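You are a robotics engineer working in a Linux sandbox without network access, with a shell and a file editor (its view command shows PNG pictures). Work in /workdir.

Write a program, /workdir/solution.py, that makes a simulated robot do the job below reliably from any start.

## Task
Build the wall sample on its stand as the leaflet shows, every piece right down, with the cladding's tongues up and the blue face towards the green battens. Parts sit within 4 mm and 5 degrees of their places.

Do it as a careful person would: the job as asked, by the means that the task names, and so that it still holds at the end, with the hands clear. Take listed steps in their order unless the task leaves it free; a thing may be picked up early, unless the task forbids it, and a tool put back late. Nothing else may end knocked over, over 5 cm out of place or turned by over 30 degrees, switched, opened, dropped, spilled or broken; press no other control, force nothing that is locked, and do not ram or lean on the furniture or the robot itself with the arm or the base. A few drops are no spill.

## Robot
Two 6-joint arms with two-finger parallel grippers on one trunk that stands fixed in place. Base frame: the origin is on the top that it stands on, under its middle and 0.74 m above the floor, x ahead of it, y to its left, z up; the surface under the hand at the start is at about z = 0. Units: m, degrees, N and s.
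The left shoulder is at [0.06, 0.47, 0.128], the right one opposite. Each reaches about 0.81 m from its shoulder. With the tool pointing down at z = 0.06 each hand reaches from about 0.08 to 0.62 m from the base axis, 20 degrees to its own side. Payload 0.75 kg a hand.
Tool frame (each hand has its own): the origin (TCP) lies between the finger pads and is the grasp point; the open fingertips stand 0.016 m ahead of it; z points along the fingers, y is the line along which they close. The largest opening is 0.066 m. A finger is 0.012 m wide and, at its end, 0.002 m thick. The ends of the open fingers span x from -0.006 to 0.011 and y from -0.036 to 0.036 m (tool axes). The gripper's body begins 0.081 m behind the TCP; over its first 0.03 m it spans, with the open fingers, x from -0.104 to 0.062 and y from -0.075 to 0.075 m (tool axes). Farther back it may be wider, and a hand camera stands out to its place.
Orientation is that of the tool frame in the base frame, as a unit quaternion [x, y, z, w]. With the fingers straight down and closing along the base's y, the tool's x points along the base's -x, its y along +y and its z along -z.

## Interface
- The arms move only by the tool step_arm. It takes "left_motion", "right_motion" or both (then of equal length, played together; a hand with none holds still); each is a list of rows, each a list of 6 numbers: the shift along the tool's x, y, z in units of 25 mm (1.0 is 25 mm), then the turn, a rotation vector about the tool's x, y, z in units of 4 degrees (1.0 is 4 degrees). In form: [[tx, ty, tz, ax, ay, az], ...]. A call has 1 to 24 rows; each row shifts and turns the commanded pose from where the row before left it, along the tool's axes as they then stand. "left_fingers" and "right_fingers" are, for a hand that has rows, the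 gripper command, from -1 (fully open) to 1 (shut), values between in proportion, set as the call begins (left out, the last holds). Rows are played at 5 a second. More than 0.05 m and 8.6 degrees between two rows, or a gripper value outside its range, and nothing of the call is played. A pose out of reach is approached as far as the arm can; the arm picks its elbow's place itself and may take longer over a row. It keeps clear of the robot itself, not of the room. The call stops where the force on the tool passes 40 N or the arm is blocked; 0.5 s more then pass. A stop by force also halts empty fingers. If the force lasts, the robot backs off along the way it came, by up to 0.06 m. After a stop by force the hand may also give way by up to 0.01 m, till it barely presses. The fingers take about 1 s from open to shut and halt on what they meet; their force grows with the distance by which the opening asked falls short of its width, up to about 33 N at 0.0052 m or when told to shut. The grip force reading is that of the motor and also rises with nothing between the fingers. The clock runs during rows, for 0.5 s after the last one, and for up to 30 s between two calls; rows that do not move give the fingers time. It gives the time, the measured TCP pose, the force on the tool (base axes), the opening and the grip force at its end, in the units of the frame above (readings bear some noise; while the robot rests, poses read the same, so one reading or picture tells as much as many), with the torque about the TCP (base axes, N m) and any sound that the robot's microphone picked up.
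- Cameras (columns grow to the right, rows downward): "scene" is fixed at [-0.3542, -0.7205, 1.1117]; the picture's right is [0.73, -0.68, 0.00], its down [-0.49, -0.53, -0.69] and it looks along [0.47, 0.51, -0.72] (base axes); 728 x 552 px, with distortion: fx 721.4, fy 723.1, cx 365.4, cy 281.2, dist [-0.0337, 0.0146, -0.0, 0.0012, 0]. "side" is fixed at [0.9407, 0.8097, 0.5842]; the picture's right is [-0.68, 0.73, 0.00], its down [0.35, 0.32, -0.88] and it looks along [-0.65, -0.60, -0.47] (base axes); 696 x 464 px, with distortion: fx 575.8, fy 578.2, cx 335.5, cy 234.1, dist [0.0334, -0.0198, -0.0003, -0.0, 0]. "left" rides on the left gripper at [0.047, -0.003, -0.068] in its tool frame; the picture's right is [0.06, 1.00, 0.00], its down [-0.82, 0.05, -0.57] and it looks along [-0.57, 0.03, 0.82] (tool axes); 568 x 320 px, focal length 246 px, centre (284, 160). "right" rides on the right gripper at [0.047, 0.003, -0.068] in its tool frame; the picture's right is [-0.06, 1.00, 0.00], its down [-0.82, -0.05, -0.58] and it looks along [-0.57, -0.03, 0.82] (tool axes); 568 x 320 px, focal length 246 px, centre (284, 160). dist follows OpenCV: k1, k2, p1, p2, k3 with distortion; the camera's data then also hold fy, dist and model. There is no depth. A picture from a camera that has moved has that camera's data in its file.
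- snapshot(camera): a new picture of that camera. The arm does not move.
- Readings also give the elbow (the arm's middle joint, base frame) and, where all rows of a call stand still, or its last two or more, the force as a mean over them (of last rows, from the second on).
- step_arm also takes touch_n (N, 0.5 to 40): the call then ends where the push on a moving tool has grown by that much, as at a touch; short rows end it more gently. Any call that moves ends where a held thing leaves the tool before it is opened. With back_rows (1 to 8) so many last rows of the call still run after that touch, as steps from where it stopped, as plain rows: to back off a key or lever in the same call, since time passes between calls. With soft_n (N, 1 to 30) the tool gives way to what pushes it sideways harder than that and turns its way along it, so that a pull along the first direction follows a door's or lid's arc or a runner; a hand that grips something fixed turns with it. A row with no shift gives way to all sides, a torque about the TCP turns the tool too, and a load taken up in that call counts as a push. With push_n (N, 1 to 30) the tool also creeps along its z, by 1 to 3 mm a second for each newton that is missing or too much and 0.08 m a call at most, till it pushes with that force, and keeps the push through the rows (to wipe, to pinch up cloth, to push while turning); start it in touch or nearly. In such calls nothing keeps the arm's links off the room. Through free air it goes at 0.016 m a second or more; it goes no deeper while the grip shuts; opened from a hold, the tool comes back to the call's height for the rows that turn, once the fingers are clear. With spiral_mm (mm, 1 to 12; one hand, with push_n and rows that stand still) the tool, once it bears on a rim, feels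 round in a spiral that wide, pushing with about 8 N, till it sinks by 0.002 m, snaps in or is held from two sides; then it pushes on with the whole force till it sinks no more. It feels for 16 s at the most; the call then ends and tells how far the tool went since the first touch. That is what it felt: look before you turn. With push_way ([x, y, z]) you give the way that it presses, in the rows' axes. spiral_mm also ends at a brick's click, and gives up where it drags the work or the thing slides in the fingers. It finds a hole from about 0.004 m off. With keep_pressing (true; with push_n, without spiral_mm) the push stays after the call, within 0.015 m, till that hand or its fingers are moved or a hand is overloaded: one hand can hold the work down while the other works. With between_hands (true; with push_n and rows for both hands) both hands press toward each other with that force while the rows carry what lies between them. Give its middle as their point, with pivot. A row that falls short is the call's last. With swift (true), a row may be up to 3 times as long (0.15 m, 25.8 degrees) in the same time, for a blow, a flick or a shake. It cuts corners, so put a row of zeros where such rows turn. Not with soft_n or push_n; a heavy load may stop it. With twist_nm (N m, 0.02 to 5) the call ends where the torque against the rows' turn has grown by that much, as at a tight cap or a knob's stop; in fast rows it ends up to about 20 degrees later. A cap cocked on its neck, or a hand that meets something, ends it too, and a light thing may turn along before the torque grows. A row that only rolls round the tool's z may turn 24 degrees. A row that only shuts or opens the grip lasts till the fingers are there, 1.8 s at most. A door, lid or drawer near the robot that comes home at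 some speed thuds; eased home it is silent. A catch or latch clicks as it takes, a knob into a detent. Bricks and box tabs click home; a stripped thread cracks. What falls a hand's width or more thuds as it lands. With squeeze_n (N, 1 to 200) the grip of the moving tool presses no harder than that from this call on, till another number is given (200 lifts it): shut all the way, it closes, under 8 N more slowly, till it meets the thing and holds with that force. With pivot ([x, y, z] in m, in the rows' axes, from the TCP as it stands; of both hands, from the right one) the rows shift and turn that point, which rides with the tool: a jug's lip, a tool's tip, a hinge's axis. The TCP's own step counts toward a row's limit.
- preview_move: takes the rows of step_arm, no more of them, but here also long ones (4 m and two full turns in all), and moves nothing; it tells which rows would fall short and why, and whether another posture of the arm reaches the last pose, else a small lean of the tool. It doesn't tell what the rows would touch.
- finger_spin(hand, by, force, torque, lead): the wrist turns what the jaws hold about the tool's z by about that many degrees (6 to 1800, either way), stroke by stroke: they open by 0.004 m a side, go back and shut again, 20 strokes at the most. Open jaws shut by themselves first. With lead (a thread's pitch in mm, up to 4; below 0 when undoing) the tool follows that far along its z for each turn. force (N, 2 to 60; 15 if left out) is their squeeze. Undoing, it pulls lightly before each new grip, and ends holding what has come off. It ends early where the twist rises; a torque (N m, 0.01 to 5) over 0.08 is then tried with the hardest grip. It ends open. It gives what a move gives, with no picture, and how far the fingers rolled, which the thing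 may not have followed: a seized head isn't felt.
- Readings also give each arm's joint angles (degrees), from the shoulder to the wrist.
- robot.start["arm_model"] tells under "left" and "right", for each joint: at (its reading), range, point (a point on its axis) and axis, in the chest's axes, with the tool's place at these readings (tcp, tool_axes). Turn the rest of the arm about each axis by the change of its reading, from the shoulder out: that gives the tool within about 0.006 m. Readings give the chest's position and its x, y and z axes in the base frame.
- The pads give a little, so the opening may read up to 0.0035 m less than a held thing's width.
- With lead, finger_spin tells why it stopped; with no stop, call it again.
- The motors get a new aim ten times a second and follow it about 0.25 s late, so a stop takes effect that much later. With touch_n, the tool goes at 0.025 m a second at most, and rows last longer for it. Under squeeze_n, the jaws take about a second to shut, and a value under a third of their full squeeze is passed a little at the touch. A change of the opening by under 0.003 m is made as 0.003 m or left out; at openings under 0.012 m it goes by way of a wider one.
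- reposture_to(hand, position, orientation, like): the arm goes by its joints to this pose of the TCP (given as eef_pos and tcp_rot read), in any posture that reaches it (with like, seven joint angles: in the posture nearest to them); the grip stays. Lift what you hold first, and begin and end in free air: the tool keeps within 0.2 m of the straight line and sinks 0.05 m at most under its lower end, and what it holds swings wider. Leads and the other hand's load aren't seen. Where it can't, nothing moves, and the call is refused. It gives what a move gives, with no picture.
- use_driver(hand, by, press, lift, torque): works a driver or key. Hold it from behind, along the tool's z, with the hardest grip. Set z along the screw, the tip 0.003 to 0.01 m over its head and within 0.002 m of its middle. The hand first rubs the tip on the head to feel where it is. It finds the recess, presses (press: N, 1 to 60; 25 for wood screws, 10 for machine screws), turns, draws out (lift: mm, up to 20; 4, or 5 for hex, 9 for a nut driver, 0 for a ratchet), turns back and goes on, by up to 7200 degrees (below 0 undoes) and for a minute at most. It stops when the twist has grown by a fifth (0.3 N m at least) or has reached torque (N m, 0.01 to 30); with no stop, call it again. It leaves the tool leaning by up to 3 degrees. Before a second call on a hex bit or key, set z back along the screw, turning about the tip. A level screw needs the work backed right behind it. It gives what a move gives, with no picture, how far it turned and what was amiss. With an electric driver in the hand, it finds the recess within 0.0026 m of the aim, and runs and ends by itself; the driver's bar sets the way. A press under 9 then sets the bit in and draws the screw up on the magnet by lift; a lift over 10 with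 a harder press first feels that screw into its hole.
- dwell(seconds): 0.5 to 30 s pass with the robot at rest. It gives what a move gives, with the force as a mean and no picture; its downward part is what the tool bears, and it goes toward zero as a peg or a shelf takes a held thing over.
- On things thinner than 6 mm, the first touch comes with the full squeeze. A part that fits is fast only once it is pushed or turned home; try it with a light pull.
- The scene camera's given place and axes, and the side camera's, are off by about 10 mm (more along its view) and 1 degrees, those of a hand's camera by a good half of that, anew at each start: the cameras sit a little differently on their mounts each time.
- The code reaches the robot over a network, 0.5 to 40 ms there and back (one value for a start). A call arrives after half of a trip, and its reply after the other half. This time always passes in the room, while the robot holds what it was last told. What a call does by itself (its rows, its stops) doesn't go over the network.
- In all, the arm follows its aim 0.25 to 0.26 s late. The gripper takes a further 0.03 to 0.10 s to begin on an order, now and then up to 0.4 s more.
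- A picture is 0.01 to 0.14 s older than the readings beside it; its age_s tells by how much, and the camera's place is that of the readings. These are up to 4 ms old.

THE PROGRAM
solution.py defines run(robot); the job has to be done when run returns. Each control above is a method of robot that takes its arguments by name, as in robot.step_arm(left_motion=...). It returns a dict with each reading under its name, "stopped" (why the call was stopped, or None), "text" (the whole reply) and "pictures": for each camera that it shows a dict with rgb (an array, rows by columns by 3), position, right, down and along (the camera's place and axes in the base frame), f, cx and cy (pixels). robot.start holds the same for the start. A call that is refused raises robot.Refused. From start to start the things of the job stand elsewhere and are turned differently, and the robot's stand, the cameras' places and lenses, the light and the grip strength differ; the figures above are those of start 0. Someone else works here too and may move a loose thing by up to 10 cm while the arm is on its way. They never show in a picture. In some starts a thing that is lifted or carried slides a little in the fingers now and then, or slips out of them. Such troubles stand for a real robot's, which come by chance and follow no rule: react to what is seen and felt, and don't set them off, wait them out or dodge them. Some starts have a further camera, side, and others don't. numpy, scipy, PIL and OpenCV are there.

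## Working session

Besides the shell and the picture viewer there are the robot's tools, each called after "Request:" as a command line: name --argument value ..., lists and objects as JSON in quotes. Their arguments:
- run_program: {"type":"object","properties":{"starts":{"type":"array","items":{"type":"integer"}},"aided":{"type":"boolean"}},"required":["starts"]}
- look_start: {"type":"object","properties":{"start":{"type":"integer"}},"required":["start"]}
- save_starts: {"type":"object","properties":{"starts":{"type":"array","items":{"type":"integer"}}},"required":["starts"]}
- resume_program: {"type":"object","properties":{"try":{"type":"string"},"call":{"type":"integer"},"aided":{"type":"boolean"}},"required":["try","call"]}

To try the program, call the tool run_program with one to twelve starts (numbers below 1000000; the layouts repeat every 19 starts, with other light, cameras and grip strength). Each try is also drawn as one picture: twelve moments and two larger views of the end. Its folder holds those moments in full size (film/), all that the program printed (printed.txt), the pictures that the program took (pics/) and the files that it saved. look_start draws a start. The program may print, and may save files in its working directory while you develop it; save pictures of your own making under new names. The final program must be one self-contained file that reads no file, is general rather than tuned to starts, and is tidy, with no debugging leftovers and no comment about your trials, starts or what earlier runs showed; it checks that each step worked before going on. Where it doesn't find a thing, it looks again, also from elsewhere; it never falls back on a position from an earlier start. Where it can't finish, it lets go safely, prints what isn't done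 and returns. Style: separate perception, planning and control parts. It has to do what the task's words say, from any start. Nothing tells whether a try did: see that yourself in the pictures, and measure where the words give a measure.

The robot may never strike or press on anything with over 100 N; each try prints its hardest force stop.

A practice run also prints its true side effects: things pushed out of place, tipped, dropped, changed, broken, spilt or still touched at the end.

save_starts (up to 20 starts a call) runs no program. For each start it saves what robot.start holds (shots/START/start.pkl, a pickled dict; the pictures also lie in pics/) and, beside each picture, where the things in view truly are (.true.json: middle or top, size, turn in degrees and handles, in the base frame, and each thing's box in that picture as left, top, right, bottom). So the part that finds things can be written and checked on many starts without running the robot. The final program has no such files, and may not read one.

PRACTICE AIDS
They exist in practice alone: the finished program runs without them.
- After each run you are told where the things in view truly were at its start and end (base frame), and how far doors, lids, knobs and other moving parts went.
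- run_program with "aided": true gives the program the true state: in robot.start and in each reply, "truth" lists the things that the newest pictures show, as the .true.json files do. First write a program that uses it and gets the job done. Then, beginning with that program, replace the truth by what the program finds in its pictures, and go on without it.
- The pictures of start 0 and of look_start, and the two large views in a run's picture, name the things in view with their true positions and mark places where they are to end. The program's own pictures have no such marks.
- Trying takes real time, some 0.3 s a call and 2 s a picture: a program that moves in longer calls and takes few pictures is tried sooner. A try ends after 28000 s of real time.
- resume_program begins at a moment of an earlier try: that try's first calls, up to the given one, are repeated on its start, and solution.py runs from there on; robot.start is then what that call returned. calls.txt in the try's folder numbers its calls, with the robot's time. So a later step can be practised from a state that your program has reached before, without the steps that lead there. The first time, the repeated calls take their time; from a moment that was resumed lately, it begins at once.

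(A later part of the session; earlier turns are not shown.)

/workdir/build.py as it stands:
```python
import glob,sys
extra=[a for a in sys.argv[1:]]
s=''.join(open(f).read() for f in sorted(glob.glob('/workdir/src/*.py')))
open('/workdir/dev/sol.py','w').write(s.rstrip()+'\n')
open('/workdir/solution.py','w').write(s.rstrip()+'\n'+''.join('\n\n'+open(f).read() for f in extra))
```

```bash
cd /workdir && cat src/30_belief.py src/55_route.py src/57_view.py; grep -n "^# \|^    # " solution.py | head -60; grep -n -i -E "open\(|pickle|truth|start [0-9]|trial|debug|TODO" solution.py
```

```text
# ======================================================================================
# Perception
# ======================================================================================

class Belief:
    """One Gaussian over everything that is uncertain: arm errors and the poses of things."""

    def __init__(self):
        self.mean, self.cov = np.zeros(0), np.zeros((0, 0))

    def add(self, sigma):
        slot = len(self.mean) + np.arange(len(sigma))
        self.mean, self.cov = np.pad(self.mean, (0, len(sigma))), np.pad(self.cov, (0, len(sigma)))
        self.fade(slot, sigma)
        return slot

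    def drop(self, slot):
        """Takes back the numbers that were added last."""
        self.mean, self.cov = self.mean[:slot[0]], self.cov[:slot[0], :slot[0]]

    def fade(self, slot, sigma, keep=0.0):
        """Keeps a share of what is known of these numbers and adds new uncertainty."""
        self.mean[slot] *= keep
        self.cov[slot] *= keep
        self.cov[:, slot] *= keep
        self.cov[slot, slot] += np.square(sigma)


class ArmModel:
    """Where an arm and its camera truly are, given the joint angles that its motors read."""

    OFFSET = np.array([1.5, 1.2, 1.2, 2.5, 2.5, 2.5]) * DEG
    DRIFT = np.array([0.07, 0.07, 0.1, 0.12, 0.12, 0.1]) * DEG
    LOAD_FLEX = np.array([0, 0.1, 0.2, 0.2, 0.2, 0.1]) * DEG
    BASE = np.array([1.5, 1.5, 1.0]) * MM
    MOUNT = spread(5, 0.7)

    def __init__(self, start, hand, belief):
        self.hand, self.belief = hand, belief
        self.shoulder = np.add(start["arm_model"][hand]["point"][1], start["chest position"])
        self.range = np.sort(mirrored(hand, JOINT_RANGE.T), 0)
        self.nominal_mount = inverse(read_pose(start, hand)) @ camera_pose(start["pictures"][hand])
        self.offset, self.drift, self.base, self.mount = map(belief.add, (self.OFFSET, self.DRIFT, self.BASE, self.MOUNT))
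        self.read(start)
        self.seen_at, self.table_shade = self.q, None
        self.troubles = []  # postures in which a step went wrong

    def read(self, reply):
        self.q = joint_angles(self.shoulder, read_pose(reply, self.hand))
        self.opening = reply[f"{self.hand}_gripper_width"]

    def errors(self):
        mean = self.belief.mean
        return self.shoulder + mean[self.base], mean[self.offset] + mean[self.drift]

    def frames(self, q=None):
        shoulder, offset = self.errors()
        return link_frames(shoulder, (self.q if q is None else q) + offset)

    def pose(self, q=None):
        return self.frames(q)[-1]

    def camera_mount(self):
        return self.nominal_mount @ pose_of(self.belief.mean[self.mount])

    def solve(self, tool):
        """The joint readings at which the tool truly has this pose."""
        shoulder, offset = self.errors()
        return joint_angles(shoulder, tool) - offset

    def slack(self, q):
        """How far the nearest joint is from the end of its range; near full stretch, 4 mm of reach count as a degree."""
        reach_left = wrist_reach(JOINT_RANGE[2, 0]) - wrist_reach(q[..., 2])
        return np.minimum.reduce([(q - self.range[0]).min(-1), (self.range[1] - q).min(-1), MOST_FOLD - q @ FOLD, reach_left / 0.004 * DEG])

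    def links(self, q=None):
        frames = self.frames(q)
        return Boxes.join([UPPER_ARM.at(frames[1]), LOWER_ARM.at(frames[3])])

    def foot(self):
        return ARM_FOOT.at(shift(self.shoulder))

    def boxes(self, q=None):
        return Boxes.join([self.links(q), hand_boxes(self.opening).at(self.pose(q))])

    def jacobian(self, q=None):
        """The twist of the tool for a change of each uncertain number."""
        result = np.zeros((6, len(self.belief.mean)))
        axes = [adjoint(frame)[:, 3 + axis] for frame, axis in zip(self.frames(q), (Z, Y, Y, Z, Y, Z))]
        result[:, self.offset] = result[:, self.drift] = np.transpose(axes)
        result[:3, self.base] = np.eye(3)
        return result

    def moved_to(self, q):
        """The part of the error that depends on posture fades as the posture changes."""
        keep = np.exp(-norm(q - self.seen_at) / 0.6)
        self.belief.fade(self.drift, self.DRIFT * np.sqrt(1 - keep ** 2), keep)
        self.seen_at = q

    def load_changed(self):
        self.belief.fade(self.drift, self.LOAD_FLEX, 0.5)


class Body:
    """A thing whose pose is tracked, on the table or relative to a carrier (a hand or the stand)."""

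    def __init__(self, kind, belief, pose, sigma):
        self.kind, self.belief = kind, belief
        self.slot = belief.add(sigma)
        self.put(pose, sigma)

    def put(self, pose, sigma, carrier=None, pivot=None):
        """Starts afresh from this pose; sigma holds in the axes of pivot (the thing's footing if left out)."""
        pivot = self.kind.footing(pose) if pivot is None else pivot
        self.carrier = carrier
        self.pivot = pivot if carrier is None else inverse(carrier.pose()) @ pivot
        self.rest = inverse(pivot) @ pose
        self.belief.fade(self.slot, sigma)

    def frame(self):
        local = self.pivot @ pose_of(self.belief.mean[self.slot])
        return local if self.carrier is None else self.carrier.pose() @ local

    def pose(self):
        return self.frame() @ self.rest

    def on_carrier(self):
        return inverse(self.carrier.pose()) @ self.pose()

    def boxes(self):
        return self.kind.solid.at(self.pose())

    def underside(self):
        """The four lower corners, in the carrier's axes."""
        return transform(self.on_carrier(), self.kind.boxes.corners()[0, ::2])

    def jacobian(self):
        result = np.zeros((6, len(self.belief.mean))) if self.carrier is None else self.carrier.jacobian()
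        result[:, self.slot] = adjoint(self.frame())
        return result

    def loosen(self, sigma):
        self.belief.fade(self.slot, sigma, 1.0)


# ---- Routes --------------------------------------------------------------------------

HAND_POINTS = np.array([[0, 0, 0.016], [-0.1, 0, -0.1], [0, 0.075, -0.08], [0, -0.075, -0.08]])


def clearance(arm, q, carried, obstacles, enough=0.06):
    """Least distance of the arm in postures q (n, 6), with the boxes that its tool carries, from anything."""
    frames = arm.frames(q)
    placed = carried.at(frames[-1])
    least = np.minimum.reduce([placed.bottom(), placed.gap(Boxes.join([obstacles, arm.foot(), arm.foot()[[-1]].grown(0.012)]), enough),
                               arm.links(q).gap(obstacles, enough)])
    outer = carried[carried.poses[:, 2, 3] > -0.15]
    folded = np.minimum(outer.at(inverse(frames[1]) @ frames[-1]).gap(UPPER_ARM, 0.03) - 0.012,
                        outer.at(inverse(frames[3]) @ frames[-1]).gap(LOWER_ARM, 0.03) - 0.004)
    return np.where(folded < 0, np.minimum(least, folded), least)


def travel(arm, a, b):
    """How far the hand's farthest-moving point goes between postures."""
    return norm(transform(arm.pose(a), HAND_POINTS) - transform(arm.pose(b), HAND_POINTS)).max(-1)


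def rise(arm, tool, carried, obstacles, wanted):
    """How far the tool has to back off for the wanted clearance, or for the most that is within reach."""
    distances = np.arange(0, 0.2, 0.005)
    q = arm.solve(backed_off(tool, distances))
    gaps = np.minimum(clearance(arm, q, carried, obstacles), wanted)
    slack, jump = arm.slack(q), np.abs(np.diff(q, axis=0, prepend=q[:1])).max(1)
    passable = (slack > min(slack[0], DEG) - 0.1 * DEG) & (gaps > min(gaps[0], 0.003) - 0.004) & (jump < 12 * DEG)
    return distances[np.argmax(np.where(np.logical_and.accumulate(passable), gaps + 1e-3 * distances * (gaps < wanted), -1))]


def postures_between(arm, start, goal, rng, count=16):
    """Random postures along the way, most of them raised."""
    vias = start + np.clip(rng.uniform(-0.4, 1.4, (count, 1)), 0, 1) * (goal - start)
    change = rng.normal([0, -18, 0, 0, 0, 0], [9, 16, 14, 8, 6, 8], (count, 6)) * DEG * rng.uniform(0.15, 1.3, (count, 1))
    change[:, 4] -= change[:, 1] + change[:, 2]
    return np.clip(vias + change, *arm.range)


def postures_near(arm, q, rng, count=40):
    """Random postures that lead out of a tight spot, mostly upward and within the plane of the pads."""
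    size = rng.uniform(0.3, 1.5, (count, 1))
    motions = rng.normal(0, spread([90, 15, 20], [10, 18, 6]) * size)
    near = arm.solve(raised(size[:, 0] * rng.uniform(0, 0.14, count)) @ arm.pose(q) @ [pose_of(motion) for motion in motions])
    return near[(arm.slack(near) > 0) & (np.abs(near - q).max(1) < 70 * DEG)][:count // 4]


def route(arm, start, goal, carried, obstacles, rng, floor=0.0):
    """Postures that lead from start to goal in straight joint moves, as high and wide of things as can be.

    The clearance that is asked for tapers to what the two ends themselves have.
    """
    ends = np.array([start, goal])
    end_gap = clearance(arm, ends, carried, obstacles)
    end_height = carried.at(arm.pose(ends)).bottom()
    for margin, height, taper, rounds in ((0.04, 0.2, 0.2, 3), (0.028, 0, 0.1, 10), (0.018, 0, 0.05, 25), (0.01, 0, 0.02, 50)):
        def free(q):
            away = travel(arm, q[:, None], ends)
            high = carried.at(arm.pose(q)).bottom() >= np.minimum(max(height, floor), (end_height + 2 * taper * away).min(1)) - 0.004
            wide = clearance(arm, q, carried, obstacles, margin) >= np.minimum(margin, (end_gap + taper * away).min(1)) - 0.002
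            return high & wide & (arm.slack(q) >= min(arm.slack(ends).min(), 0) - DEG)

        def is_open(a, b):
            line = np.linspace(a, b, int(sweep(a, b) / margin * 1.5) + 4)
            return free(line[2::5]).all() and free(line).all()

        def targets():
            q = np.concatenate([postures_between(arm, start, goal, rng), *[postures_near(arm, end, rng) for end in ends]])
            return rng.permutation(q[free(q)])[:10]

        if is_open(start, goal):
            return ends[1:]
        path = join_trees(ends, targets, free, is_open, margin, rounds, rng)
        if path is not None:
            for _ in range(4):
                path = shortened(path[::-1], is_open)
            return path[1:]
    return None


def sweep(a, b):
    """A bound on how far the arm or its load moves between postures."""
    return norm((b - a) * [0.6, 0.6, 0.5, 0.35, 0.35, 0.15])


def join_trees(ends, targets, free, is_open, spacing, rounds, rng):
    """Grows a tree of free postures from each end, towards random targets and each other, until they meet."""
    trees = [[[end]] for end in ends]  # each node is kept as the way that leads to it
    for _ in range(rounds):
        aims = targets()
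        for tree, other in (trees, trees[::-1]):
            nodes, goals = np.array([way[-1] for way in tree]), np.r_[aims, [way[-1] for way in other[-3:]]]
            parents = sweep(nodes[:, None], goals).argmin(0)
            reach = np.minimum(1, 10 * spacing / (sweep(nodes[parents], goals) + 1e-9))[:, None]
            lines = nodes[parents] + np.linspace(0.1, 1, 10)[:, None, None] * reach * (goals - nodes[parents])
            counts = np.logical_and.accumulate(free(lines.reshape(-1, 6)).reshape(10, -1)).sum(0)
            tree += [tree[parents[i]] + [lines[count - 1 - (count < 10), i]] for i, count in enumerate(counts) if count > 1]
        apart = sweep(np.array([way[-1] for way in trees[0]])[:, None], np.array([way[-1] for way in trees[1]]))
        for pair in rng.permutation(np.argsort(apart, axis=None)[:40])[:6]:
            out, back = (tree[i] for tree, i in zip(trees, np.unravel_index(pair, apart.shape)))
            if is_open(out[-1], back[-1]):
                return np.array(out + back[::-1])
    return None


def shortened(path, is_open):
    """The path with its corners cut wherever that is free."""
    path = np.concatenate([np.linspace(a, b, int(sweep(a, b) / 0.12) + 2)[:-1] for a, b in zip(path, path[1:])] + [path[-1:]])
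    corners = [0]
    while corners[-1] < len(path) - 1:
        here = corners[-1]
        corners.append(next(i for i in range(len(path) - 1, here, -1) if i == here + 1 or is_open(path[here], path[i])))
    return path[corners]


# ---- Viewpoints ----------------------------------------------------------------------

# Postures of the right arm, mirrored for the left: out of the way, and looking over the table from all sides.
PARKED = np.array([-20, -35, 95, 0, 115, 0]) * DEG
SURVEY = np.array([[-32, 0, 66, 41, 120, 99], [-35, -39, 96, -22, 105, -98], [-23, 1, 52, -13, 118, -99],
                   [-15, -11, 78, -1, 117, -81], [9, 8, 55, 14, 112, -84], [45, 19, 41, 14, 119, -83],
                   [58, -25, 94, -16, 108, -48], [68, -38, 88, 24, 105, 65], [71, -21, 72, 26, 105, 90],
                   [66, -18, 88, -18, 111, 90], [70, 2, 59, 3, 98, 99], [51, 20, 44, 39, 96, 93],
                   [52, -10, 77, 3, 118, 88], [28, -3, 73, -14, 117, 82]]) * DEG
SURVEY_HEIGHT = 0.29


def imagined(view, q):
    """The view as it would be in another posture, without its picture."""
    other = copy(view)
    other.q = q
    other.refresh()
    return other


def survey_near(views, spots, things, count):
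    """(arm, posture) for those survey postures that show most of the table around these spots."""
    points = (np.array(spots)[:, None] * [1, 1, 0] + np.mgrid[-0.1:0.11:0.05, -0.1:0.11:0.05, 0.03:1].reshape(3, -1).T).reshape(-1, 3)
    options = [imagined(view, q) for view in views for q in mirrored(view.arm.hand, SURVEY)]
    merit = [(view.locate(points, things)[1] / norm(points - view.camera[:3, 3])).sum() for view in options]
    return [(options[i].arm, options[i].q) for i in sorted(np.argsort(merit)[-count:])]


def postures_facing(arm, target, obstacles, rng, count=3000):
    """Random postures, clear of the obstacles, in which the arm's camera faces the target; the nearest come first."""
    distance = np.sort(rng.uniform(0.2, 0.6, count))
    azimuth, pitch, roll = rng.uniform([-180, 95, -180], [180, 170, 180], (count, 3)).T * DEG
    cameras = shift(target) @ turn(Z, azimuth) @ turn(Y, pitch) @ raised(-distance) @ turn(Z, roll) @ turn(X, -8 * DEG)
    q = arm.solve(cameras @ inverse(arm.camera_mount()))
    q = q[(arm.slack(q) > 3 * DEG) & (np.abs(q[:, 3]) < 100 * DEG)]
    return q[(clearance(arm, q, hand_boxes(FULL_OPENING), obstacles) > 0.04) & (hand_boxes(FULL_OPENING).at(arm.pose(q)).bottom() > 0.16)]


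def expected_error(view, body, pose, stand, occluders):
    """How uncertain the view would leave the underside of a held body at this pose against the stand."""
    kind, pads = body.kind, adjoint(inverse(body.on_carrier()))
    cov = np.zeros((6, 6))
    for shape, at, hidden_by, prior in ((kind, pose, stand.boxes(), pads * (SLIP / 2 + WOBBLE) ** 2 @ pads.T),
                                        (STAND, stand.pose(), kind.boxes.at(pose), np.diag(spread(1.5, 1) ** 2))):
        samples = edge_samples(view, shape, at, Boxes.join([occluders, hidden_by]))
        axes = adjoint(inverse(pose) @ at)
        cov += axes @ np.linalg.inv(samples.slope.T * samples.weight @ samples.slope + np.linalg.inv(prior)) @ axes.T
    return np.sqrt(np.diag(cov) @ np.square([1, 1, 0.5, 0.04, 0.03, kind.boxes.halves[0, Y]]))


def viewpoints(scene, view, body, pose, swept):
    """Postures for the view's arm to watch the body arrive at pose, best first; swept is what the other arm takes up."""
    stand = scene.all_of(STAND)[0]
    target = (body.kind.centre(pose) + STAND.centre(stand.pose()) + [0, 0, 0.05]) / 2
    options = postures_facing(view.arm, target, Boxes.join([scene.things(), swept]), scene.rng)
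    options = np.r_[options[:30], options[30::1 + len(options) // 30]]
    occluders = Boxes.join([scene.things(body, stand), swept])
    return options[np.argsort([expected_error(imagined(view, q), body, pose, stand, occluders) for q in options])]


26:# ======================================================================================
27:# Models
28:# ======================================================================================
182:# ---- The arms ------------------------------------------------------------------------
263:# ---- The things ----------------------------------------------------------------------
264:# Each kind is drawn upright, with the origin in the middle of its underside.
433:# ======================================================================================
434:# Perception
435:# ======================================================================================
578:# ---- Pictures and edges --------------------------------------------------------------
789:# ---- Colours and the search for things -----------------------------------------------
791:# Warmth, greenness and brightness of each colour against the table's (logarithms): means, then spreads.
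906:# ---- The scene -----------------------------------------------------------------------
955:    # Tracking
1045:    # Finding
1145:# ======================================================================================
1146:# Planning
1147:# ======================================================================================
1219:# In the order of the leaflet's steps.
1509:# ---- Routes --------------------------------------------------------------------------
1625:# ---- Viewpoints ----------------------------------------------------------------------
1627:# Postures of the right arm, mirrored for the left: out of the way, and looking over the table from all sides.
1685:# ======================================================================================
1686:# Control
1687:# ======================================================================================
1823:# ---- Skills --------------------------------------------------------------------------
1839:    # Getting about
1877:    # Taking and setting down
1993:    # Fitting parts
2103:# ======================================================================================
2104:# The job
2105:# ======================================================================================
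2128:    # Finding things
2176:    # Building
1052:        trials = []
1058:            trials.append((quality, stand.pose()))
1061:        quality, pose = max(trials, key=lambda trial: trial[0], default=(0, None))
1572:        def is_open(a, b):
1580:        if is_open(start, goal):
1610:            if is_open(out[-1], back[-1]):
1621:        corners.append(next(i for i in range(len(path) - 1, here, -1) if i == here + 1 or is_open(path[here], path[i])))
```

```bash
cd /workdir && python3 build.py && rm -rf tmp/src_028 && cp -r src tmp/src_028 && cmp solution.py dev/sol.py && md5sum solution.py && grep -c development solution.py; ls runs | sed 's/.*start//' | sort -n | uniq | tail -30 | tr '\n' ' '
```

```text
3a89df402a66b04631a2ade044177ecc  solution.py
0
100 101 103 104 105 106 107 108 109 110 111 112 113 114 115 122 129 131 132 133 134 135 136 137 138 142 147 151 156 161 
```

Request:
run_program --starts '[139,141,143,144,145,146,148,149,150,152,153,166]'

```text
start 139: the program ran to its end; ended at 1290 s after 901 calls; force stops 0; side effects: none; picture: runs/028_start139/film.png
truly, at the start (base frame, m): sample stand middle [0.197, 0.149, 0.079], turned 92.0 degrees; plasterboard piece middle [0.285, 0.37, 0.066], turned -90.0 degrees; strand board piece middle [0.285, 0.42, 0.085], turned -90.0 degrees; fibre board piece middle [0.285, 0.31, 0.092], turned -90.0 degrees; treated batten middle [0.243, 0.554, 0.079], turned -137.0 degrees; tenoned stud middle [0.539, -0.15, 0.074], turned 137.0 degrees; treated batten middle [0.427, 0.575, 0.079], turned 62.0 degrees; tenoned stud middle [0.432, -0.202, 0.074], turned 173.0 degrees; insulation block middle [0.175, -0.369, 0.06], turned 28.0 degrees; top plate middle [0.306, -0.175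, 0.015], turned 17.0 degrees; cladding board middle [0.167, -0.032, 0.023], turned -99.0 degrees; cladding board middle [0.192, -0.199, 0.023], turned 161.0 degrees; cladding board middle [0.463, 0.113, 0.023], turned 155.0 degrees; leaflet middle [0.647, 0.134, 0.133], turned -88.0 degrees
truly, at the end (base frame, m): sample stand middle [0.197, 0.149, 0.079], turned 92.0 degrees; plasterboard piece middle [0.2, 0.066, 0.072], turned -88.0 degrees; strand board piece middle [0.199, 0.085, 0.091], turned 92.0 degrees; fibre board piece middle [0.196, 0.169, 0.098], turned 92.0 degrees; treated batten middle [0.15, 0.195, 0.091], turned 92.0 degrees; tenoned stud middle [0.144, 0.123, 0.138], turned 92.0 degrees; treated batten middle [0.24, 0.198, 0.091], turned 92.0 degrees; tenoned stud middle [0.251, 0.127, 0.138], turned -89.0 degrees; insulation block middle [0.197, 0.125, 0.124], turned -88.0 degrees; top plate middle [0.197, 0.125, 0.199], turned -88.0 degrees; cladding board middle [0.195, 0.223, 0.097], turned 92.0 degrees; cladding board middle [0.194, 0.223, 0.137], turned 92.0 degrees; cladding board middle [0.194, 0.223, 0.057], turned 92.0 degrees
Trying the strand board again: it is not where it was.
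The wall sample is built.

start 141: the program ran to its end; ended at 1528 s after 1056 calls; force stops 0; side effects: none; picture: runs/028_start141/film.png
truly, at the start (base frame, m): sample stand middle [0.32, 0.017, 0.079], turned 82.0 degrees; plasterboard piece middle [0.285, 0.27, 0.066], turned -90.0 degrees; strand board piece middle [0.285, 0.33, 0.085], turned -90.0 degrees; fibre board piece middle [0.285, 0.21, 0.092], turned -90.0 degrees; treated batten middle [0.236, 0.623, 0.013], turned 100.0 degrees; tenoned stud middle [0.306, -0.353, 0.074], turned 163.0 degrees; treated batten middle [0.409, 0.374, 0.079], turned -1.0 degrees; tenoned stud middle [0.388, -0.189, 0.074], turned 136.0 degrees; insulation block middle [0.547, -0.332, 0.06], turned 141.0 degrees; top plate middle [0.082, -0.287, 0.015], turned -116.0 degrees; cladding board middle [0.245, -0.147, 0.023], turned -95.0 degrees; cladding board middle [0.256, -0.201, 0.023], turned -82.0 degrees; cladding board middle [0.469, -0.069, 0.023], turned -179.0 degrees; leaflet middle [0.619, 0.02, 0.133], turned -94.0 degrees
truly, at the end (base frame, m): sample stand middle [0.32, 0.017, 0.079], turned 82.0 degrees; plasterboard piece middle [0.309, -0.065, 0.072], turned 82.0 degrees; strand board piece middle [0.311, -0.047, 0.091], turned -98.0 degrees; fibre board piece middle [0.322, 0.037, 0.098], turned 82.0 degrees; treated batten middle [0.282, 0.07, 0.091], turned 82.0 degrees; tenoned stud middle [0.264, 0.0, 0.138], turned -97.0 degrees; treated batten middle [0.371, 0.058, 0.091], turned -98.0 degrees; tenoned stud middle [0.37, -0.014, 0.138], turned 82.0 degrees; insulation block middle [0.318, -0.005, 0.124], turned -98.0 degrees; top plate middle [0.317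, -0.007, 0.199], turned 83.0 degrees; cladding board middle [0.33, 0.09, 0.137], turned -98.0 degrees; cladding board middle [0.329, 0.09, 0.097], turned 82.0 degrees; cladding board middle [0.33, 0.09, 0.057], turned 82.0 degrees
Trying the top plate again: the right arm fell short.
The wall sample is built.

start 143: the program ran to its end; ended at 1332 s after 953 calls; force stops 0; side effects: none; picture: runs/028_start143/film.png
truly, at the start (base frame, m): sample stand middle [0.275, 0.048, 0.079], turned -83.0 degrees; plasterboard piece middle [0.285, 0.27, 0.066], turned -90.0 degrees; strand board piece middle [0.285, 0.33, 0.085], turned -90.0 degrees; fibre board piece middle [0.285, 0.21, 0.092], turned -90.0 degrees; treated batten middle [0.24, 0.395, 0.085], turned -90.0 degrees; tenoned stud middle [0.494, 0.116, 0.074], turned -148.0 degrees; treated batten middle [0.456, 0.23, 0.079], turned 156.0 degrees; tenoned stud middle [0.48, -0.033, 0.074], turned -29.0 degrees; insulation block middle [0.357, -0.388, 0.06], turned -106.0 degrees; top plate middle [0.208, -0.429, 0.015], turned -178.0 degrees; cladding board middle [0.26, -0.157, 0.023], turned 72.0 degrees; cladding board middle [0.488, -0.185, 0.023], turned -97.0 degrees; cladding board middle [0.176, -0.288, 0.023], turned 77.0 degrees; leaflet middle [0.655, 0.077, 0.133], turned -89.0 degrees
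truly, at the end (base frame, m): sample stand middle [0.275, 0.047, 0.079], turned -83.0 degrees; plasterboard piece middle [0.265, 0.13, 0.072], turned 97.0 degrees; strand board piece middle [0.267, 0.112, 0.091], turned 97.0 degrees; fibre board piece middle [0.278, 0.028, 0.098], turned -83.0 degrees; treated batten middle [0.326, 0.006, 0.091], turned 97.0 degrees; tenoned stud middle [0.219, 0.065, 0.138], turned 97.0 degrees; treated batten middle [0.237, -0.005, 0.091], turned 97.0 degrees; tenoned stud middle [0.325, 0.078, 0.138], turned -83.0 degrees; insulation block middle [0.272, 0.071, 0.124], turned 97.0 degrees; top plate middle [0.273, 0.071, 0.199], turned 97.0 degrees; cladding board middle [0.285, -0.026, 0.097], turned -83.0 degrees; cladding board middle [0.285, -0.026, 0.057], turned -83.0 degrees; cladding board middle [0.285, -0.026, 0.137], turned -83.0 degrees
The wall sample is built.

start 144: the program ran to its end; ended at 1380 s after 966 calls; force stops 0; side effects: none; picture: runs/028_start144/film.png
truly, at the start (base frame, m): sample stand middle [0.195, -0.086, 0.079], turned -100.0 degrees; plasterboard piece middle [0.285, 0.17, 0.066], turned -90.0 degrees; strand board piece middle [0.285, 0.23, 0.085], turned -90.0 degrees; fibre board piece middle [0.285, 0.11, 0.092], turned -90.0 degrees; treated batten middle [0.223, 0.402, 0.079], turned -146.0 degrees; tenoned stud middle [0.611, -0.263, 0.074], turned -138.0 degrees; treated batten middle [0.457, 0.348, 0.079], turned -64.0 degrees; tenoned stud middle [0.452, 0.078, 0.074], turned -168.0 degrees; insulation block middle [0.286, -0.587, 0.06], turned 77.0 degrees; top plate middle [0.272, -0.374, 0.015], turned 180.0 degrees; cladding board middle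 [0.237, -0.246, 0.023], turned -86.0 degrees; cladding board middle [0.024, -0.285, 0.023], turned -2.0 degrees; cladding board middle [0.402, -0.291, 0.023], turned 133.0 degrees; leaflet middle [0.644, 0.039, 0.133], turned -95.0 degrees
truly, at the end (base frame, m): sample stand middle [0.195, -0.086, 0.079], turned -100.0 degrees; plasterboard piece middle [0.21, -0.004, 0.072], turned -100.0 degrees; strand board piece middle [0.206, -0.023, 0.091], turned 80.0 degrees; fibre board piece middle [0.191, -0.106, 0.098], turned -100.0 degrees; treated batten middle [0.23, -0.141, 0.091], turned -100.0 degrees; tenoned stud middle [0.252, -0.072, 0.138], turned -100.0 degrees; treated batten middle [0.142, -0.125, 0.091], turned -100.0 degrees; tenoned stud middle [0.147, -0.053, 0.138], turned 80.0 degrees; insulation block middle [0.199, -0.062, 0.124], turned 80.0 degrees; top plate middle [0.199, -0.063, 0.199], turned 80.0 degrees; cladding board middle [0.181, -0.16, 0.097], turned 80.0 degrees; cladding board middle [0.182, -0.16, 0.137], turned -100.0 degrees; cladding board middle [0.181, -0.16, 0.057], turned -100.0 degrees
The wall sample is built.

start 145: the program ran to its end; ended at 1414 s after 989 calls; force stops 0; side effects: none; picture: runs/028_start145/film.png
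truly, at the start (base frame, m): sample stand middle [0.251, 0.161, 0.079], turned -94.0 degrees; plasterboard piece middle [0.285, 0.37, 0.066], turned -90.0 degrees; strand board piece middle [0.285, 0.42, 0.085], turned -90.0 degrees; fibre board piece middle [0.285, 0.31, 0.092], turned -90.0 degrees; treated batten middle [0.22, 0.583, 0.079], turned -37.0 degrees; tenoned stud middle [0.479, -0.057, 0.074], turned 63.0 degrees; treated batten middle [0.47, 0.486, 0.079], turned -21.0 degrees; tenoned stud middle [0.406, -0.168, 0.074], turned -89.0 degrees; insulation block middle [0.31, -0.251, 0.06], turned 60.0 degrees; top plate middle [0.148, -0.208, 0.015], turned -108.0 degrees; cladding board middle [0.433, 0.094, 0.023], turned 32.0 degrees; cladding board middle [0.502, -0.254, 0.023], turned -170.0 degrees; cladding board middle [0.256, -0.054, 0.023], turned -9.0 degrees
truly, at the end (base frame, m): sample stand middle [0.251, 0.16, 0.079], turned -94.0 degrees; plasterboard piece middle [0.257, 0.243, 0.072], turned 86.0 degrees; strand board piece middle [0.255, 0.224, 0.091], turned 86.0 degrees; fibre board piece middle [0.25, 0.14, 0.098], turned -94.0 degrees; treated batten middle [0.293, 0.11, 0.091], turned 86.0 degrees; tenoned stud middle [0.199, 0.188, 0.138], turned -94.0 degrees; treated batten middle [0.203, 0.116, 0.091], turned -94.0 degrees; tenoned stud middle [0.306, 0.18, 0.138], turned -93.0 degrees; insulation block middle [0.252, 0.183, 0.124], turned -94.0 degrees; top plate middle [0.253, 0.184, 0.199], turned -94.0 degrees; cladding board middle [0.246, 0.086, 0.057], turned -94.0 degrees; cladding board middle [0.247, 0.086, 0.137], turned -94.0 degrees; cladding board middle [0.246, 0.086, 0.097], turned -94.0 degrees
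Trying the top plate again: the right arm stopped: stopped in row 6 (right hand): the held thing left the tool; the commanded pose is now the measured one.
The wall sample is built.

start 146: the program ran to its end; ended at 1585 s after 1078 calls; force stops 0; side effects: none; picture: runs/028_start146/film.png
truly, at the start (base frame, m): sample stand middle [0.314, -0.078, 0.079], turned -90.0 degrees; plasterboard piece middle [0.285, 0.17, 0.066], turned -90.0 degrees; strand board piece middle [0.285, 0.23, 0.085], turned -90.0 degrees; fibre board piece middle [0.285, 0.11, 0.092], turned -90.0 degrees; treated batten middle [0.093, 0.346, 0.079], turned -13.0 degrees; tenoned stud middle [0.486, 0.071, 0.074], turned -6.0 degrees; treated batten middle [0.33, 0.379, 0.079], turned -166.0 degrees; tenoned stud middle [0.237, -0.369, 0.029], turned 80.0 degrees; insulation block middle [0.448, -0.463, 0.06], turned 169.0 degrees; top plate middle [0.393, -0.345, 0.015], turned -63.0 degrees; cladding board middle [0.171, -0.319, 0.023], turned 130.0 degrees; cladding board middle [0.118, -0.116, 0.023], turned 180.0 degrees; cladding board middle [0.42, -0.569, 0.023], turned 97.0 degrees; leaflet middle [0.655, -0.079, 0.133], turned -90.0 degrees
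truly, at the end (base frame, m): sample stand middle [0.314, -0.078, 0.079], turned -90.0 degrees; plasterboard piece middle [0.314, 0.005, 0.072], turned 90.0 degrees; strand board piece middle [0.314, -0.013, 0.091], turned -90.0 degrees; fibre board piece middle [0.314, -0.098, 0.098], turned -90.0 degrees; treated batten middle [0.359, -0.125, 0.091], turned -90.0 degrees; tenoned stud middle [0.26, -0.055, 0.138], turned -90.0 degrees; treated batten middle [0.27, -0.126, 0.091], turned 91.0 degrees; tenoned stud middle [0.368, -0.053, 0.138], turned 90.0 degrees; insulation block middle [0.314, -0.053, 0.124], turned -90.0 degrees; top plate middle [0.314, -0.054, 0.199], turned 91.0 degrees; cladding board middle [0.315, -0.152, 0.097], turned 90.0 degrees; cladding board middle [0.315, -0.152, 0.137], turned -90.0 degrees; cladding board middle [0.315, -0.152, 0.057], turned 90.0 degrees
Trying the cladding board again: the right arm stopped: stopped in row 7 (right hand): the held thing left the tool; the commanded pose is now the measured one.
The wall sample is built.

start 148: the program ran to its end; ended at 1417 s after 960 calls; force stops 0; side effects: none; picture: runs/028_start148/film.png
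truly, at the start (base frame, m): sample stand middle [0.287, 0.142, 0.079], turned 91.0 degrees; plasterboard piece middle [0.285, 0.37, 0.066], turned -90.0 degrees; strand board piece middle [0.285, 0.42, 0.085], turned -90.0 degrees; fibre board piece middle [0.285, 0.31, 0.092], turned -90.0 degrees; treated batten middle [0.193, 0.581, 0.079], turned -104.0 degrees; tenoned stud middle [0.387, -0.127, 0.074], turned 80.0 degrees; treated batten middle [0.434, 0.475, 0.079], turned 77.0 degrees; tenoned stud middle [0.475, -0.153, 0.074], turned 56.0 degrees; insulation block middle [0.4, -0.355, 0.06], turned 1.0 degrees; top plate middle [0.079, -0.275, 0.015], turned -10.0 degrees; cladding board middle [0.216, -0.261, 0.023], turned 41.0 degrees; cladding board middle [0.172, -0.036, 0.023], turned -90.0 degrees; cladding board middle [0.164, -0.096, 0.023], turned -103.0 degrees; leaflet middle [0.623, 0.246, 0.133], turned -78.0 degrees
truly, at the end (base frame, m): sample stand middle [0.287, 0.142, 0.079], turned 91.0 degrees; plasterboard piece middle [0.288, 0.06, 0.072], turned 91.0 degrees; strand board piece middle [0.288, 0.077, 0.091], turned 91.0 degrees; fibre board piece middle [0.287, 0.162, 0.098], turned 91.0 degrees; treated batten middle [0.242, 0.189, 0.091], turned 91.0 degrees; tenoned stud middle [0.341, 0.119, 0.138], turned 91.0 degrees; treated batten middle [0.331, 0.19, 0.091], turned -89.0 degrees; tenoned stud middle [0.234, 0.117, 0.138], turned 90.0 degrees; insulation block middle [0.288, 0.118, 0.124], turned -89.0 degrees; top plate middle [0.288, 0.118, 0.199], turned -89.0 degrees; cladding board middle [0.287, 0.217, 0.097], turned 91.0 degrees; cladding board middle [0.287, 0.217, 0.057], turned 91.0 degrees; cladding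 board middle [0.287, 0.216, 0.137], turned 91.0 degrees
The wall sample is built.

start 149: the program ran to its end; ended at 1381 s after 939 calls; force stops 0; side effects: none; picture: runs/028_start149/film.png
truly, at the start (base frame, m): sample stand middle [0.196, -0.022, 0.079], turned -76.0 degrees; plasterboard piece middle [0.285, 0.22, 0.066], turned -90.0 degrees; strand board piece middle [0.285, 0.28, 0.085], turned -90.0 degrees; fibre board piece middle [0.285, 0.16, 0.092], turned -90.0 degrees; treated batten middle [0.175, 0.327, 0.079], turned 4.0 degrees; tenoned stud middle [0.105, -0.272, 0.074], turned 51.0 degrees; treated batten middle [0.42, 0.33, 0.079], turned -19.0 degrees; tenoned stud middle [0.473, -0.072, 0.074], turned 9.0 degrees; insulation block middle [0.304, -0.319, 0.06], turned -82.0 degrees; top plate middle [0.279, -0.455, 0.015], turned 147.0 degrees; cladding board middle [0.249, -0.195, 0.023], turned -97.0 degrees; cladding board middle [0.24, -0.251, 0.023], turned -96.0 degrees; cladding board middle [0.411, -0.271, 0.023], turned -167.0 degrees; leaflet middle [0.651, -0.159, 0.133], turned -91.0 degrees
truly, at the end (base frame, m): sample stand middle [0.196, -0.022, 0.079], turned -76.0 degrees; plasterboard piece middle [0.176, 0.058, 0.072], turned -76.0 degrees; strand board piece middle [0.18, 0.041, 0.091], turned 104.0 degrees; fibre board piece middle [0.201, -0.041, 0.098], turned -76.0 degrees; treated batten middle [0.252, -0.057, 0.091], turned 104.0 degrees; tenoned stud middle [0.242, 0.014, 0.138], turned -76.0 degrees; treated batten middle [0.164, -0.079, 0.091], turned 104.0 degrees; tenoned stud middle [0.138, -0.012, 0.138], turned 104.0 degrees; insulation block middle [0.19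, 0.001, 0.124], turned 104.0 degrees; top plate middle [0.191, 0.001, 0.199], turned -76.0 degrees; cladding board middle [0.214, -0.094, 0.057], turned 104.0 degrees; cladding board middle [0.215, -0.094, 0.097], turned 104.0 degrees; cladding board middle [0.215, -0.094, 0.137], turned 104.0 degrees
Trying the batten again: the right arm stopped: stopped in row 5 (right hand): the held thing left the tool; the commanded pose is now the measured one.
The wall sample is built.

start 150: the program ran to its end; ended at 1295 s after 889 calls; force stops 0; side effects: none; picture: runs/028_start150/film.png
truly, at the start (base frame, m): sample stand middle [0.328, 0.149, 0.079], turned -157.0 degrees; plasterboard piece middle [0.285, 0.37, 0.066], turned -90.0 degrees; strand board piece middle [0.285, 0.42, 0.085], turned -90.0 degrees; fibre board piece middle [0.285, 0.31, 0.092], turned -90.0 degrees; treated batten middle [0.307, 0.624, 0.079], turned 68.0 degrees; tenoned stud middle [0.375, -0.063, 0.074], turned 83.0 degrees; treated batten middle [0.485, 0.522, 0.079], turned 19.0 degrees; tenoned stud middle [0.086, -0.168, 0.074], turned 111.0 degrees; insulation block middle [0.371, -0.275, 0.06], turned -47.0 degrees; top plate middle [0.192, -0.293, 0.015], turned 135.0 degrees; cladding board middle [0.501, -0.153, 0.023], turned 180.0 degrees; cladding board middle [0.154, -0.077, 0.023], turned -68.0 degrees; cladding board middle [0.341, -0.163, 0.023], turned -72.0 degrees
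truly, at the end (base frame, m): sample stand middle [0.328, 0.149, 0.079], turned -157.0 degrees; plasterboard piece middle [0.404, 0.181, 0.072], turned -157.0 degrees; strand board piece middle [0.387, 0.174, 0.091], turned -157.0 degrees; fibre board piece middle [0.31, 0.141, 0.098], turned -157.0 degrees; treated batten middle [0.267, 0.172, 0.091], turned -157.0 degrees; tenoned stud middle [0.33, 0.207, 0.138], turned -157.0 degrees; treated batten middle [0.302, 0.089, 0.091], turned 23.0 degrees; tenoned stud middle [0.371, 0.109, 0.138], turned 23.0 degrees; insulation block middle [0.351, 0.159, 0.124], turned -157.0 degrees; top plate middle [0.351, 0.158, 0.199], turned 23.0 degrees; cladding board middle [0.26, 0.119, 0.097], turned 23.0 degrees; cladding board middle [0.26, 0.12, 0.057], turned 23.0 degrees; cladding board middle [0.259, 0.12, 0.137], turned 23.0 degrees
The wall sample is built.

start 152: the program ran to its end; ended at 1293 s after 923 calls; force stops 0; side effects: none; picture: runs/028_start152/film.png
truly, at the start (base frame, m): sample stand middle [0.201, 0.095, 0.079], turned 174.0 degrees; plasterboard piece middle [0.285, 0.37, 0.066], turned -90.0 degrees; strand board piece middle [0.285, 0.42, 0.085], turned -90.0 degrees; fibre board piece middle [0.285, 0.31, 0.092], turned -90.0 degrees; treated batten middle [0.218, 0.622, 0.013], turned -132.0 degrees; tenoned stud middle [0.357, -0.105, 0.074], turned 32.0 degrees; treated batten middle [0.333, 0.554, 0.079], turned 23.0 degrees; tenoned stud middle [0.425, -0.188, 0.074], turned -4.0 degrees; insulation block middle [0.566, -0.269, 0.06], turned 7.0 degrees; top plate middle [0.206, -0.324, 0.015], turned -170.0 degrees; cladding board middle [0.219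, -0.143, 0.023], turned -2.0 degrees; cladding board middle [0.438, 0.11, 0.023], turned 78.0 degrees; cladding board middle [0.431, -0.017, 0.023], turned -79.0 degrees
truly, at the end (base frame, m): sample stand middle [0.201, 0.096, 0.079], turned 174.0 degrees; plasterboard piece middle [0.283, 0.087, 0.072], turned -6.0 degrees; strand board piece middle [0.265, 0.089, 0.091], turned -6.0 degrees; fibre board piece middle [0.181, 0.097, 0.098], turned 174.0 degrees; treated batten middle [0.149, 0.055, 0.091], turned -6.0 degrees; tenoned stud middle [0.231, 0.147, 0.138], turned -6.0 degrees; treated batten middle [0.159, 0.145, 0.091], turned 174.0 degrees; tenoned stud middle [0.22, 0.04, 0.138], turned -6.0 degrees; insulation block middle [0.225, 0.094, 0.124], turned 174.0 degrees; top plate middle [0.225, 0.094, 0.199], turned -6.0 degrees; cladding board middle [0.127, 0.103, 0.097], turned -6.0 degrees; cladding board middle [0.127, 0.103, 0.057], turned -6.0 degrees; cladding board middle [0.127, 0.103, 0.137], turned -6.0 degrees
The wall sample is built.

start 153: the program ran to its end; ended at 1656 s after 1124 calls; force stops 0; side effects: none; picture: runs/028_start153/film.png
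truly, at the start (base frame, m): sample stand middle [0.208, -0.045, 0.079], turned 87.0 degrees; plasterboard piece middle [0.285, 0.17, 0.066], turned -90.0 degrees; strand board piece middle [0.285, 0.23, 0.085], turned -90.0 degrees; fibre board piece middle [0.285, 0.11, 0.092], turned -90.0 degrees; treated batten middle [0.105, 0.263, 0.019], turned -5.0 degrees; tenoned stud middle [0.388, -0.015, 0.074], turned -126.0 degrees; treated batten middle [0.314, 0.434, 0.079], turned -127.0 degrees; tenoned stud middle [0.448, -0.207, 0.074], turned -57.0 degrees; insulation block middle [0.484, -0.487, 0.06], turned 119.0 degrees; top plate middle [0.331, -0.417, 0.015], turned 171.0 degrees; cladding board middle [0.141, -0.233, 0.023], turned 88.0 degrees; cladding board middle [0.32, -0.229, 0.023], turned -107.0 degrees; cladding board middle [0.215, -0.467, 0.023], turned 177.0 degrees; leaflet middle [0.641, -0.088, 0.133], turned -89.0 degrees
truly, at the end (base frame, m): sample stand middle [0.208, -0.044, 0.079], turned 87.0 degrees; plasterboard piece middle [0.204, -0.127, 0.072], turned 87.0 degrees; strand board piece middle [0.204, -0.109, 0.091], turned -94.0 degrees; fibre board piece middle [0.209, -0.024, 0.098], turned 87.0 degrees; treated batten middle [0.166, 0.006, 0.091], turned -93.0 degrees; tenoned stud middle [0.154, -0.065, 0.138], turned -94.0 degrees; treated batten middle [0.256, 0.0, 0.091], turned -93.0 degrees; tenoned stud middle [0.261, -0.071, 0.138], turned -94.0 degrees; insulation block middle [0.207, -0.068, 0.124], turned -93.0 degrees; top plate middle [0.208, -0.069, 0.199], turned -94.0 degrees; cladding board middle [0.213, 0.03, 0.097], turned 87.0 degrees; cladding board middle [0.213, 0.03, 0.057], turned -93.0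 degrees; cladding board middle [0.213, 0.03, 0.137], turned -93.0 degrees
Trying the batten again: it does not go in.
The wall sample is built.

start 166: the program ran to its end; ended at 1441 s after 1024 calls; force stops 0; side effects: none; picture: runs/028_start166/film.png
truly, at the start (base frame, m): sample stand middle [0.189, 0.074, 0.079], turned -4.0 degrees; plasterboard piece middle [0.285, 0.27, 0.066], turned -90.0 degrees; strand board piece middle [0.285, 0.33, 0.085], turned -90.0 degrees; fibre board piece middle [0.285, 0.21, 0.092], turned -90.0 degrees; treated batten middle [0.007, 0.339, 0.079], turned 120.0 degrees; tenoned stud middle [0.362, -0.043, 0.074], turned -171.0 degrees; treated batten middle [0.33, 0.395, 0.085], turned -90.0 degrees; tenoned stud middle [0.506, -0.365, 0.074], turned -99.0 degrees; insulation block middle [0.465, -0.175, 0.06], turned 1.0 degrees; top plate middle [0.29, -0.461, 0.015], turned -129.0 degrees; cladding board middle [0.234, -0.121, 0.023], turned -72.0 degrees; cladding board middle [0.322, -0.286, 0.023], turned -167.0 degrees; cladding board middle [0.025, -0.207, 0.023], turned 5.0 degrees; leaflet middle [0.641, 0.089, 0.133], turned -88.0 degrees
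truly, at the end (base frame, m): sample stand middle [0.189, 0.074, 0.079], turned -4.0 degrees; plasterboard piece middle [0.107, 0.079, 0.072], turned 176.0 degrees; strand board piece middle [0.125, 0.078, 0.091], turned 176.0 degrees; fibre board piece middle [0.209, 0.072, 0.098], turned -4.0 degrees; treated batten middle [0.24, 0.116, 0.091], turned -4.0 degrees; tenoned stud middle [0.162, 0.022, 0.138], turned 176.0 degrees; treated batten middle [0.233, 0.026, 0.091], turned 176.0 degrees; tenoned stud middle [0.169, 0.129, 0.138], turned 176.0 degrees; insulation block middle [0.165, 0.075, 0.124], turned -4.0 degrees; top plate middle [0.165, 0.076, 0.199], turned 176.0 degrees; cladding board middle [0.264, 0.069, 0.097], turned -4.0 degrees; cladding board middle [0.264, 0.069, 0.057], turned -4.0 degrees; cladding board middle [0.264, 0.069, 0.137], turned -4.0 degrees
Trying the cladding board again: the right arm does not reach.
The wall sample is built.
```

```bash
cd /workdir && md5sum solution.py && diff -r src tmp/src_028 && echo same-source; cat tmp/chk.py; head -c 900 tmp/t025.txt; echo; cat tmp/mont.py; ls runs/028_start139 runs/028_start139/film; ls runs/028_start139/pics | tail -6
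```

```text
3a89df402a66b04631a2ade044177ecc  solution.py
same-source
import sys,numpy as np
# rows: start: stand x y yaw | pl st fi ba stud ba stud in plate cl cl cl  (x y z yaw each, mm)
names='plaster strand fibre batten stud batten stud insul plate clad clad clad'.split()
P={'plaster':[(-82.4,0,72)],'strand':[(-64.5,0,91)],'fibre':[(20,0,98)],'batten':[(47.5,44.7,91),(47.5,-44.7,91)],
   'stud':[(-24,53.5,138),(-24,-53.5,138)],'insul':[(-24,0,124)],'plate':[(-24,0,199)],'clad':[(74.2,0,z) for z in (57,97,137)]}
for line in open(sys.argv[1]):
    if not line.strip(): continue
    s,rest=line.split(':');parts=[list(map(float,p.split())) for p in rest.split(';')]
    sx,sy,yaw=parts[0];c,n=np.cos(np.radians(yaw)),np.sin(np.radians(yaw))
    used=set();worst=(0,'');wa=0;wz=0
    for name,(x,y,z,a) in zip(names,parts[1:]):
        l=np.array([c*(x-sx)+n*(y-sy),-n*(x-sx)+c*(y-sy),z])
        d=[np.linalg.norm(l-p) for p in P[name]];i=int(np.argmin(d));used.add((name,i))
        m=360 if name=='fibre' else 180
        wa=max(wa,abs((a-yaw+m/2)%m-m/2));worst=max(worst,(round(d[i],1),name));wz=max(wz,abs(z-P[name][i][2]))
    print(s,'places filled',len(used),'worst mm',worst,'worst z',wz,'worst yaw',wa)
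99: 234 -78 -105; 255 2 72 75; 250 -16 91 75; 228 -97 98 -105; 178 -112 91 -105; 291 -69 138 -105; 265 -136 91 -105; 188 -41 138 75; 239 -55 124 -105; 239 -55 199 75; 214 -150 57 75; 214 -150 97 -105; 215 -150 137 -105
100: 232 126 -71; 204 204 72 109; 211 187 91 -71; 239 108 98 -71; 205 67 91 -71; 174 131 138 110; 290 96 91 -71; 275 167 138 110; 224 149 124 110; 224 148 199 -70; 257 56 57 109; 257 56 97 109; 256 56 137 109
101: 197 149 92; 200 66 72 -88; 199 84 91 -88; 196 169 98 92; 150 195 91 92; 144 123 138 92; 240 198 91 92; 251 127 138 -88; 198 125 124 92; 197 124 199 -88; 195 223 97 92; 194 223 137 92; 195 223 57 92
103: 320 17 82; 309 -66 72 -98; 312 -48 91 -98; 323 36 98 82; 282 70 91 82; 264 0 138 -98; 371 58 91 -97; 370 -14 138 82; 317 -5 124 -97; 317 -8 199 82; 330 90 137 82; 330 90 97 -98; 330 90 57 82
112: 328 149 -157; 404 181 72 -157; 388 174 91 -157; 310 141 98 -157; 267
import sys,cv2,numpy as np
def mont(files,out,cols=2,scale=1.0):
    ims=[cv2.imread(f) if isinstance(f,str) else f for f in files]
    h=max(i.shape[0] for i in ims);w=max(i.shape[1] for i in ims)
    rows=(len(ims)+cols-1)//cols
    M=np.zeros((rows*h,cols*w,3),np.uint8)
    for k,i in enumerate(ims):
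        M[k//cols*h:k//cols*h+i.shape[0],k%cols*w:k%cols*w+i.shape[1]]=i
    if scale!=1: M=cv2.resize(M,None,fx=scale,fy=scale,interpolation=cv2.INTER_CUBIC if scale>1 else cv2.INTER_AREA)
    cv2.imwrite(out,M)
if __name__=='__main__':
    mont(sys.argv[4:],sys.argv[1],int(sys.argv[2]),float(sys.argv[3]))
runs/028_start139:
calls.txt
film
film.png
pics
printed.txt
solution.py

runs/028_start139/film:
00_0s.png
01_37s.png
02_78s.png
03_150s.png
04_212s.png
05_301s.png
06_463s.png
07_647s.png
08_846s.png
09_989s.png
10_1157s.png
11_1290s.png
949_right.json
949_right.png
953_left.json
953_left.png
954_right.json
954_right.png
```

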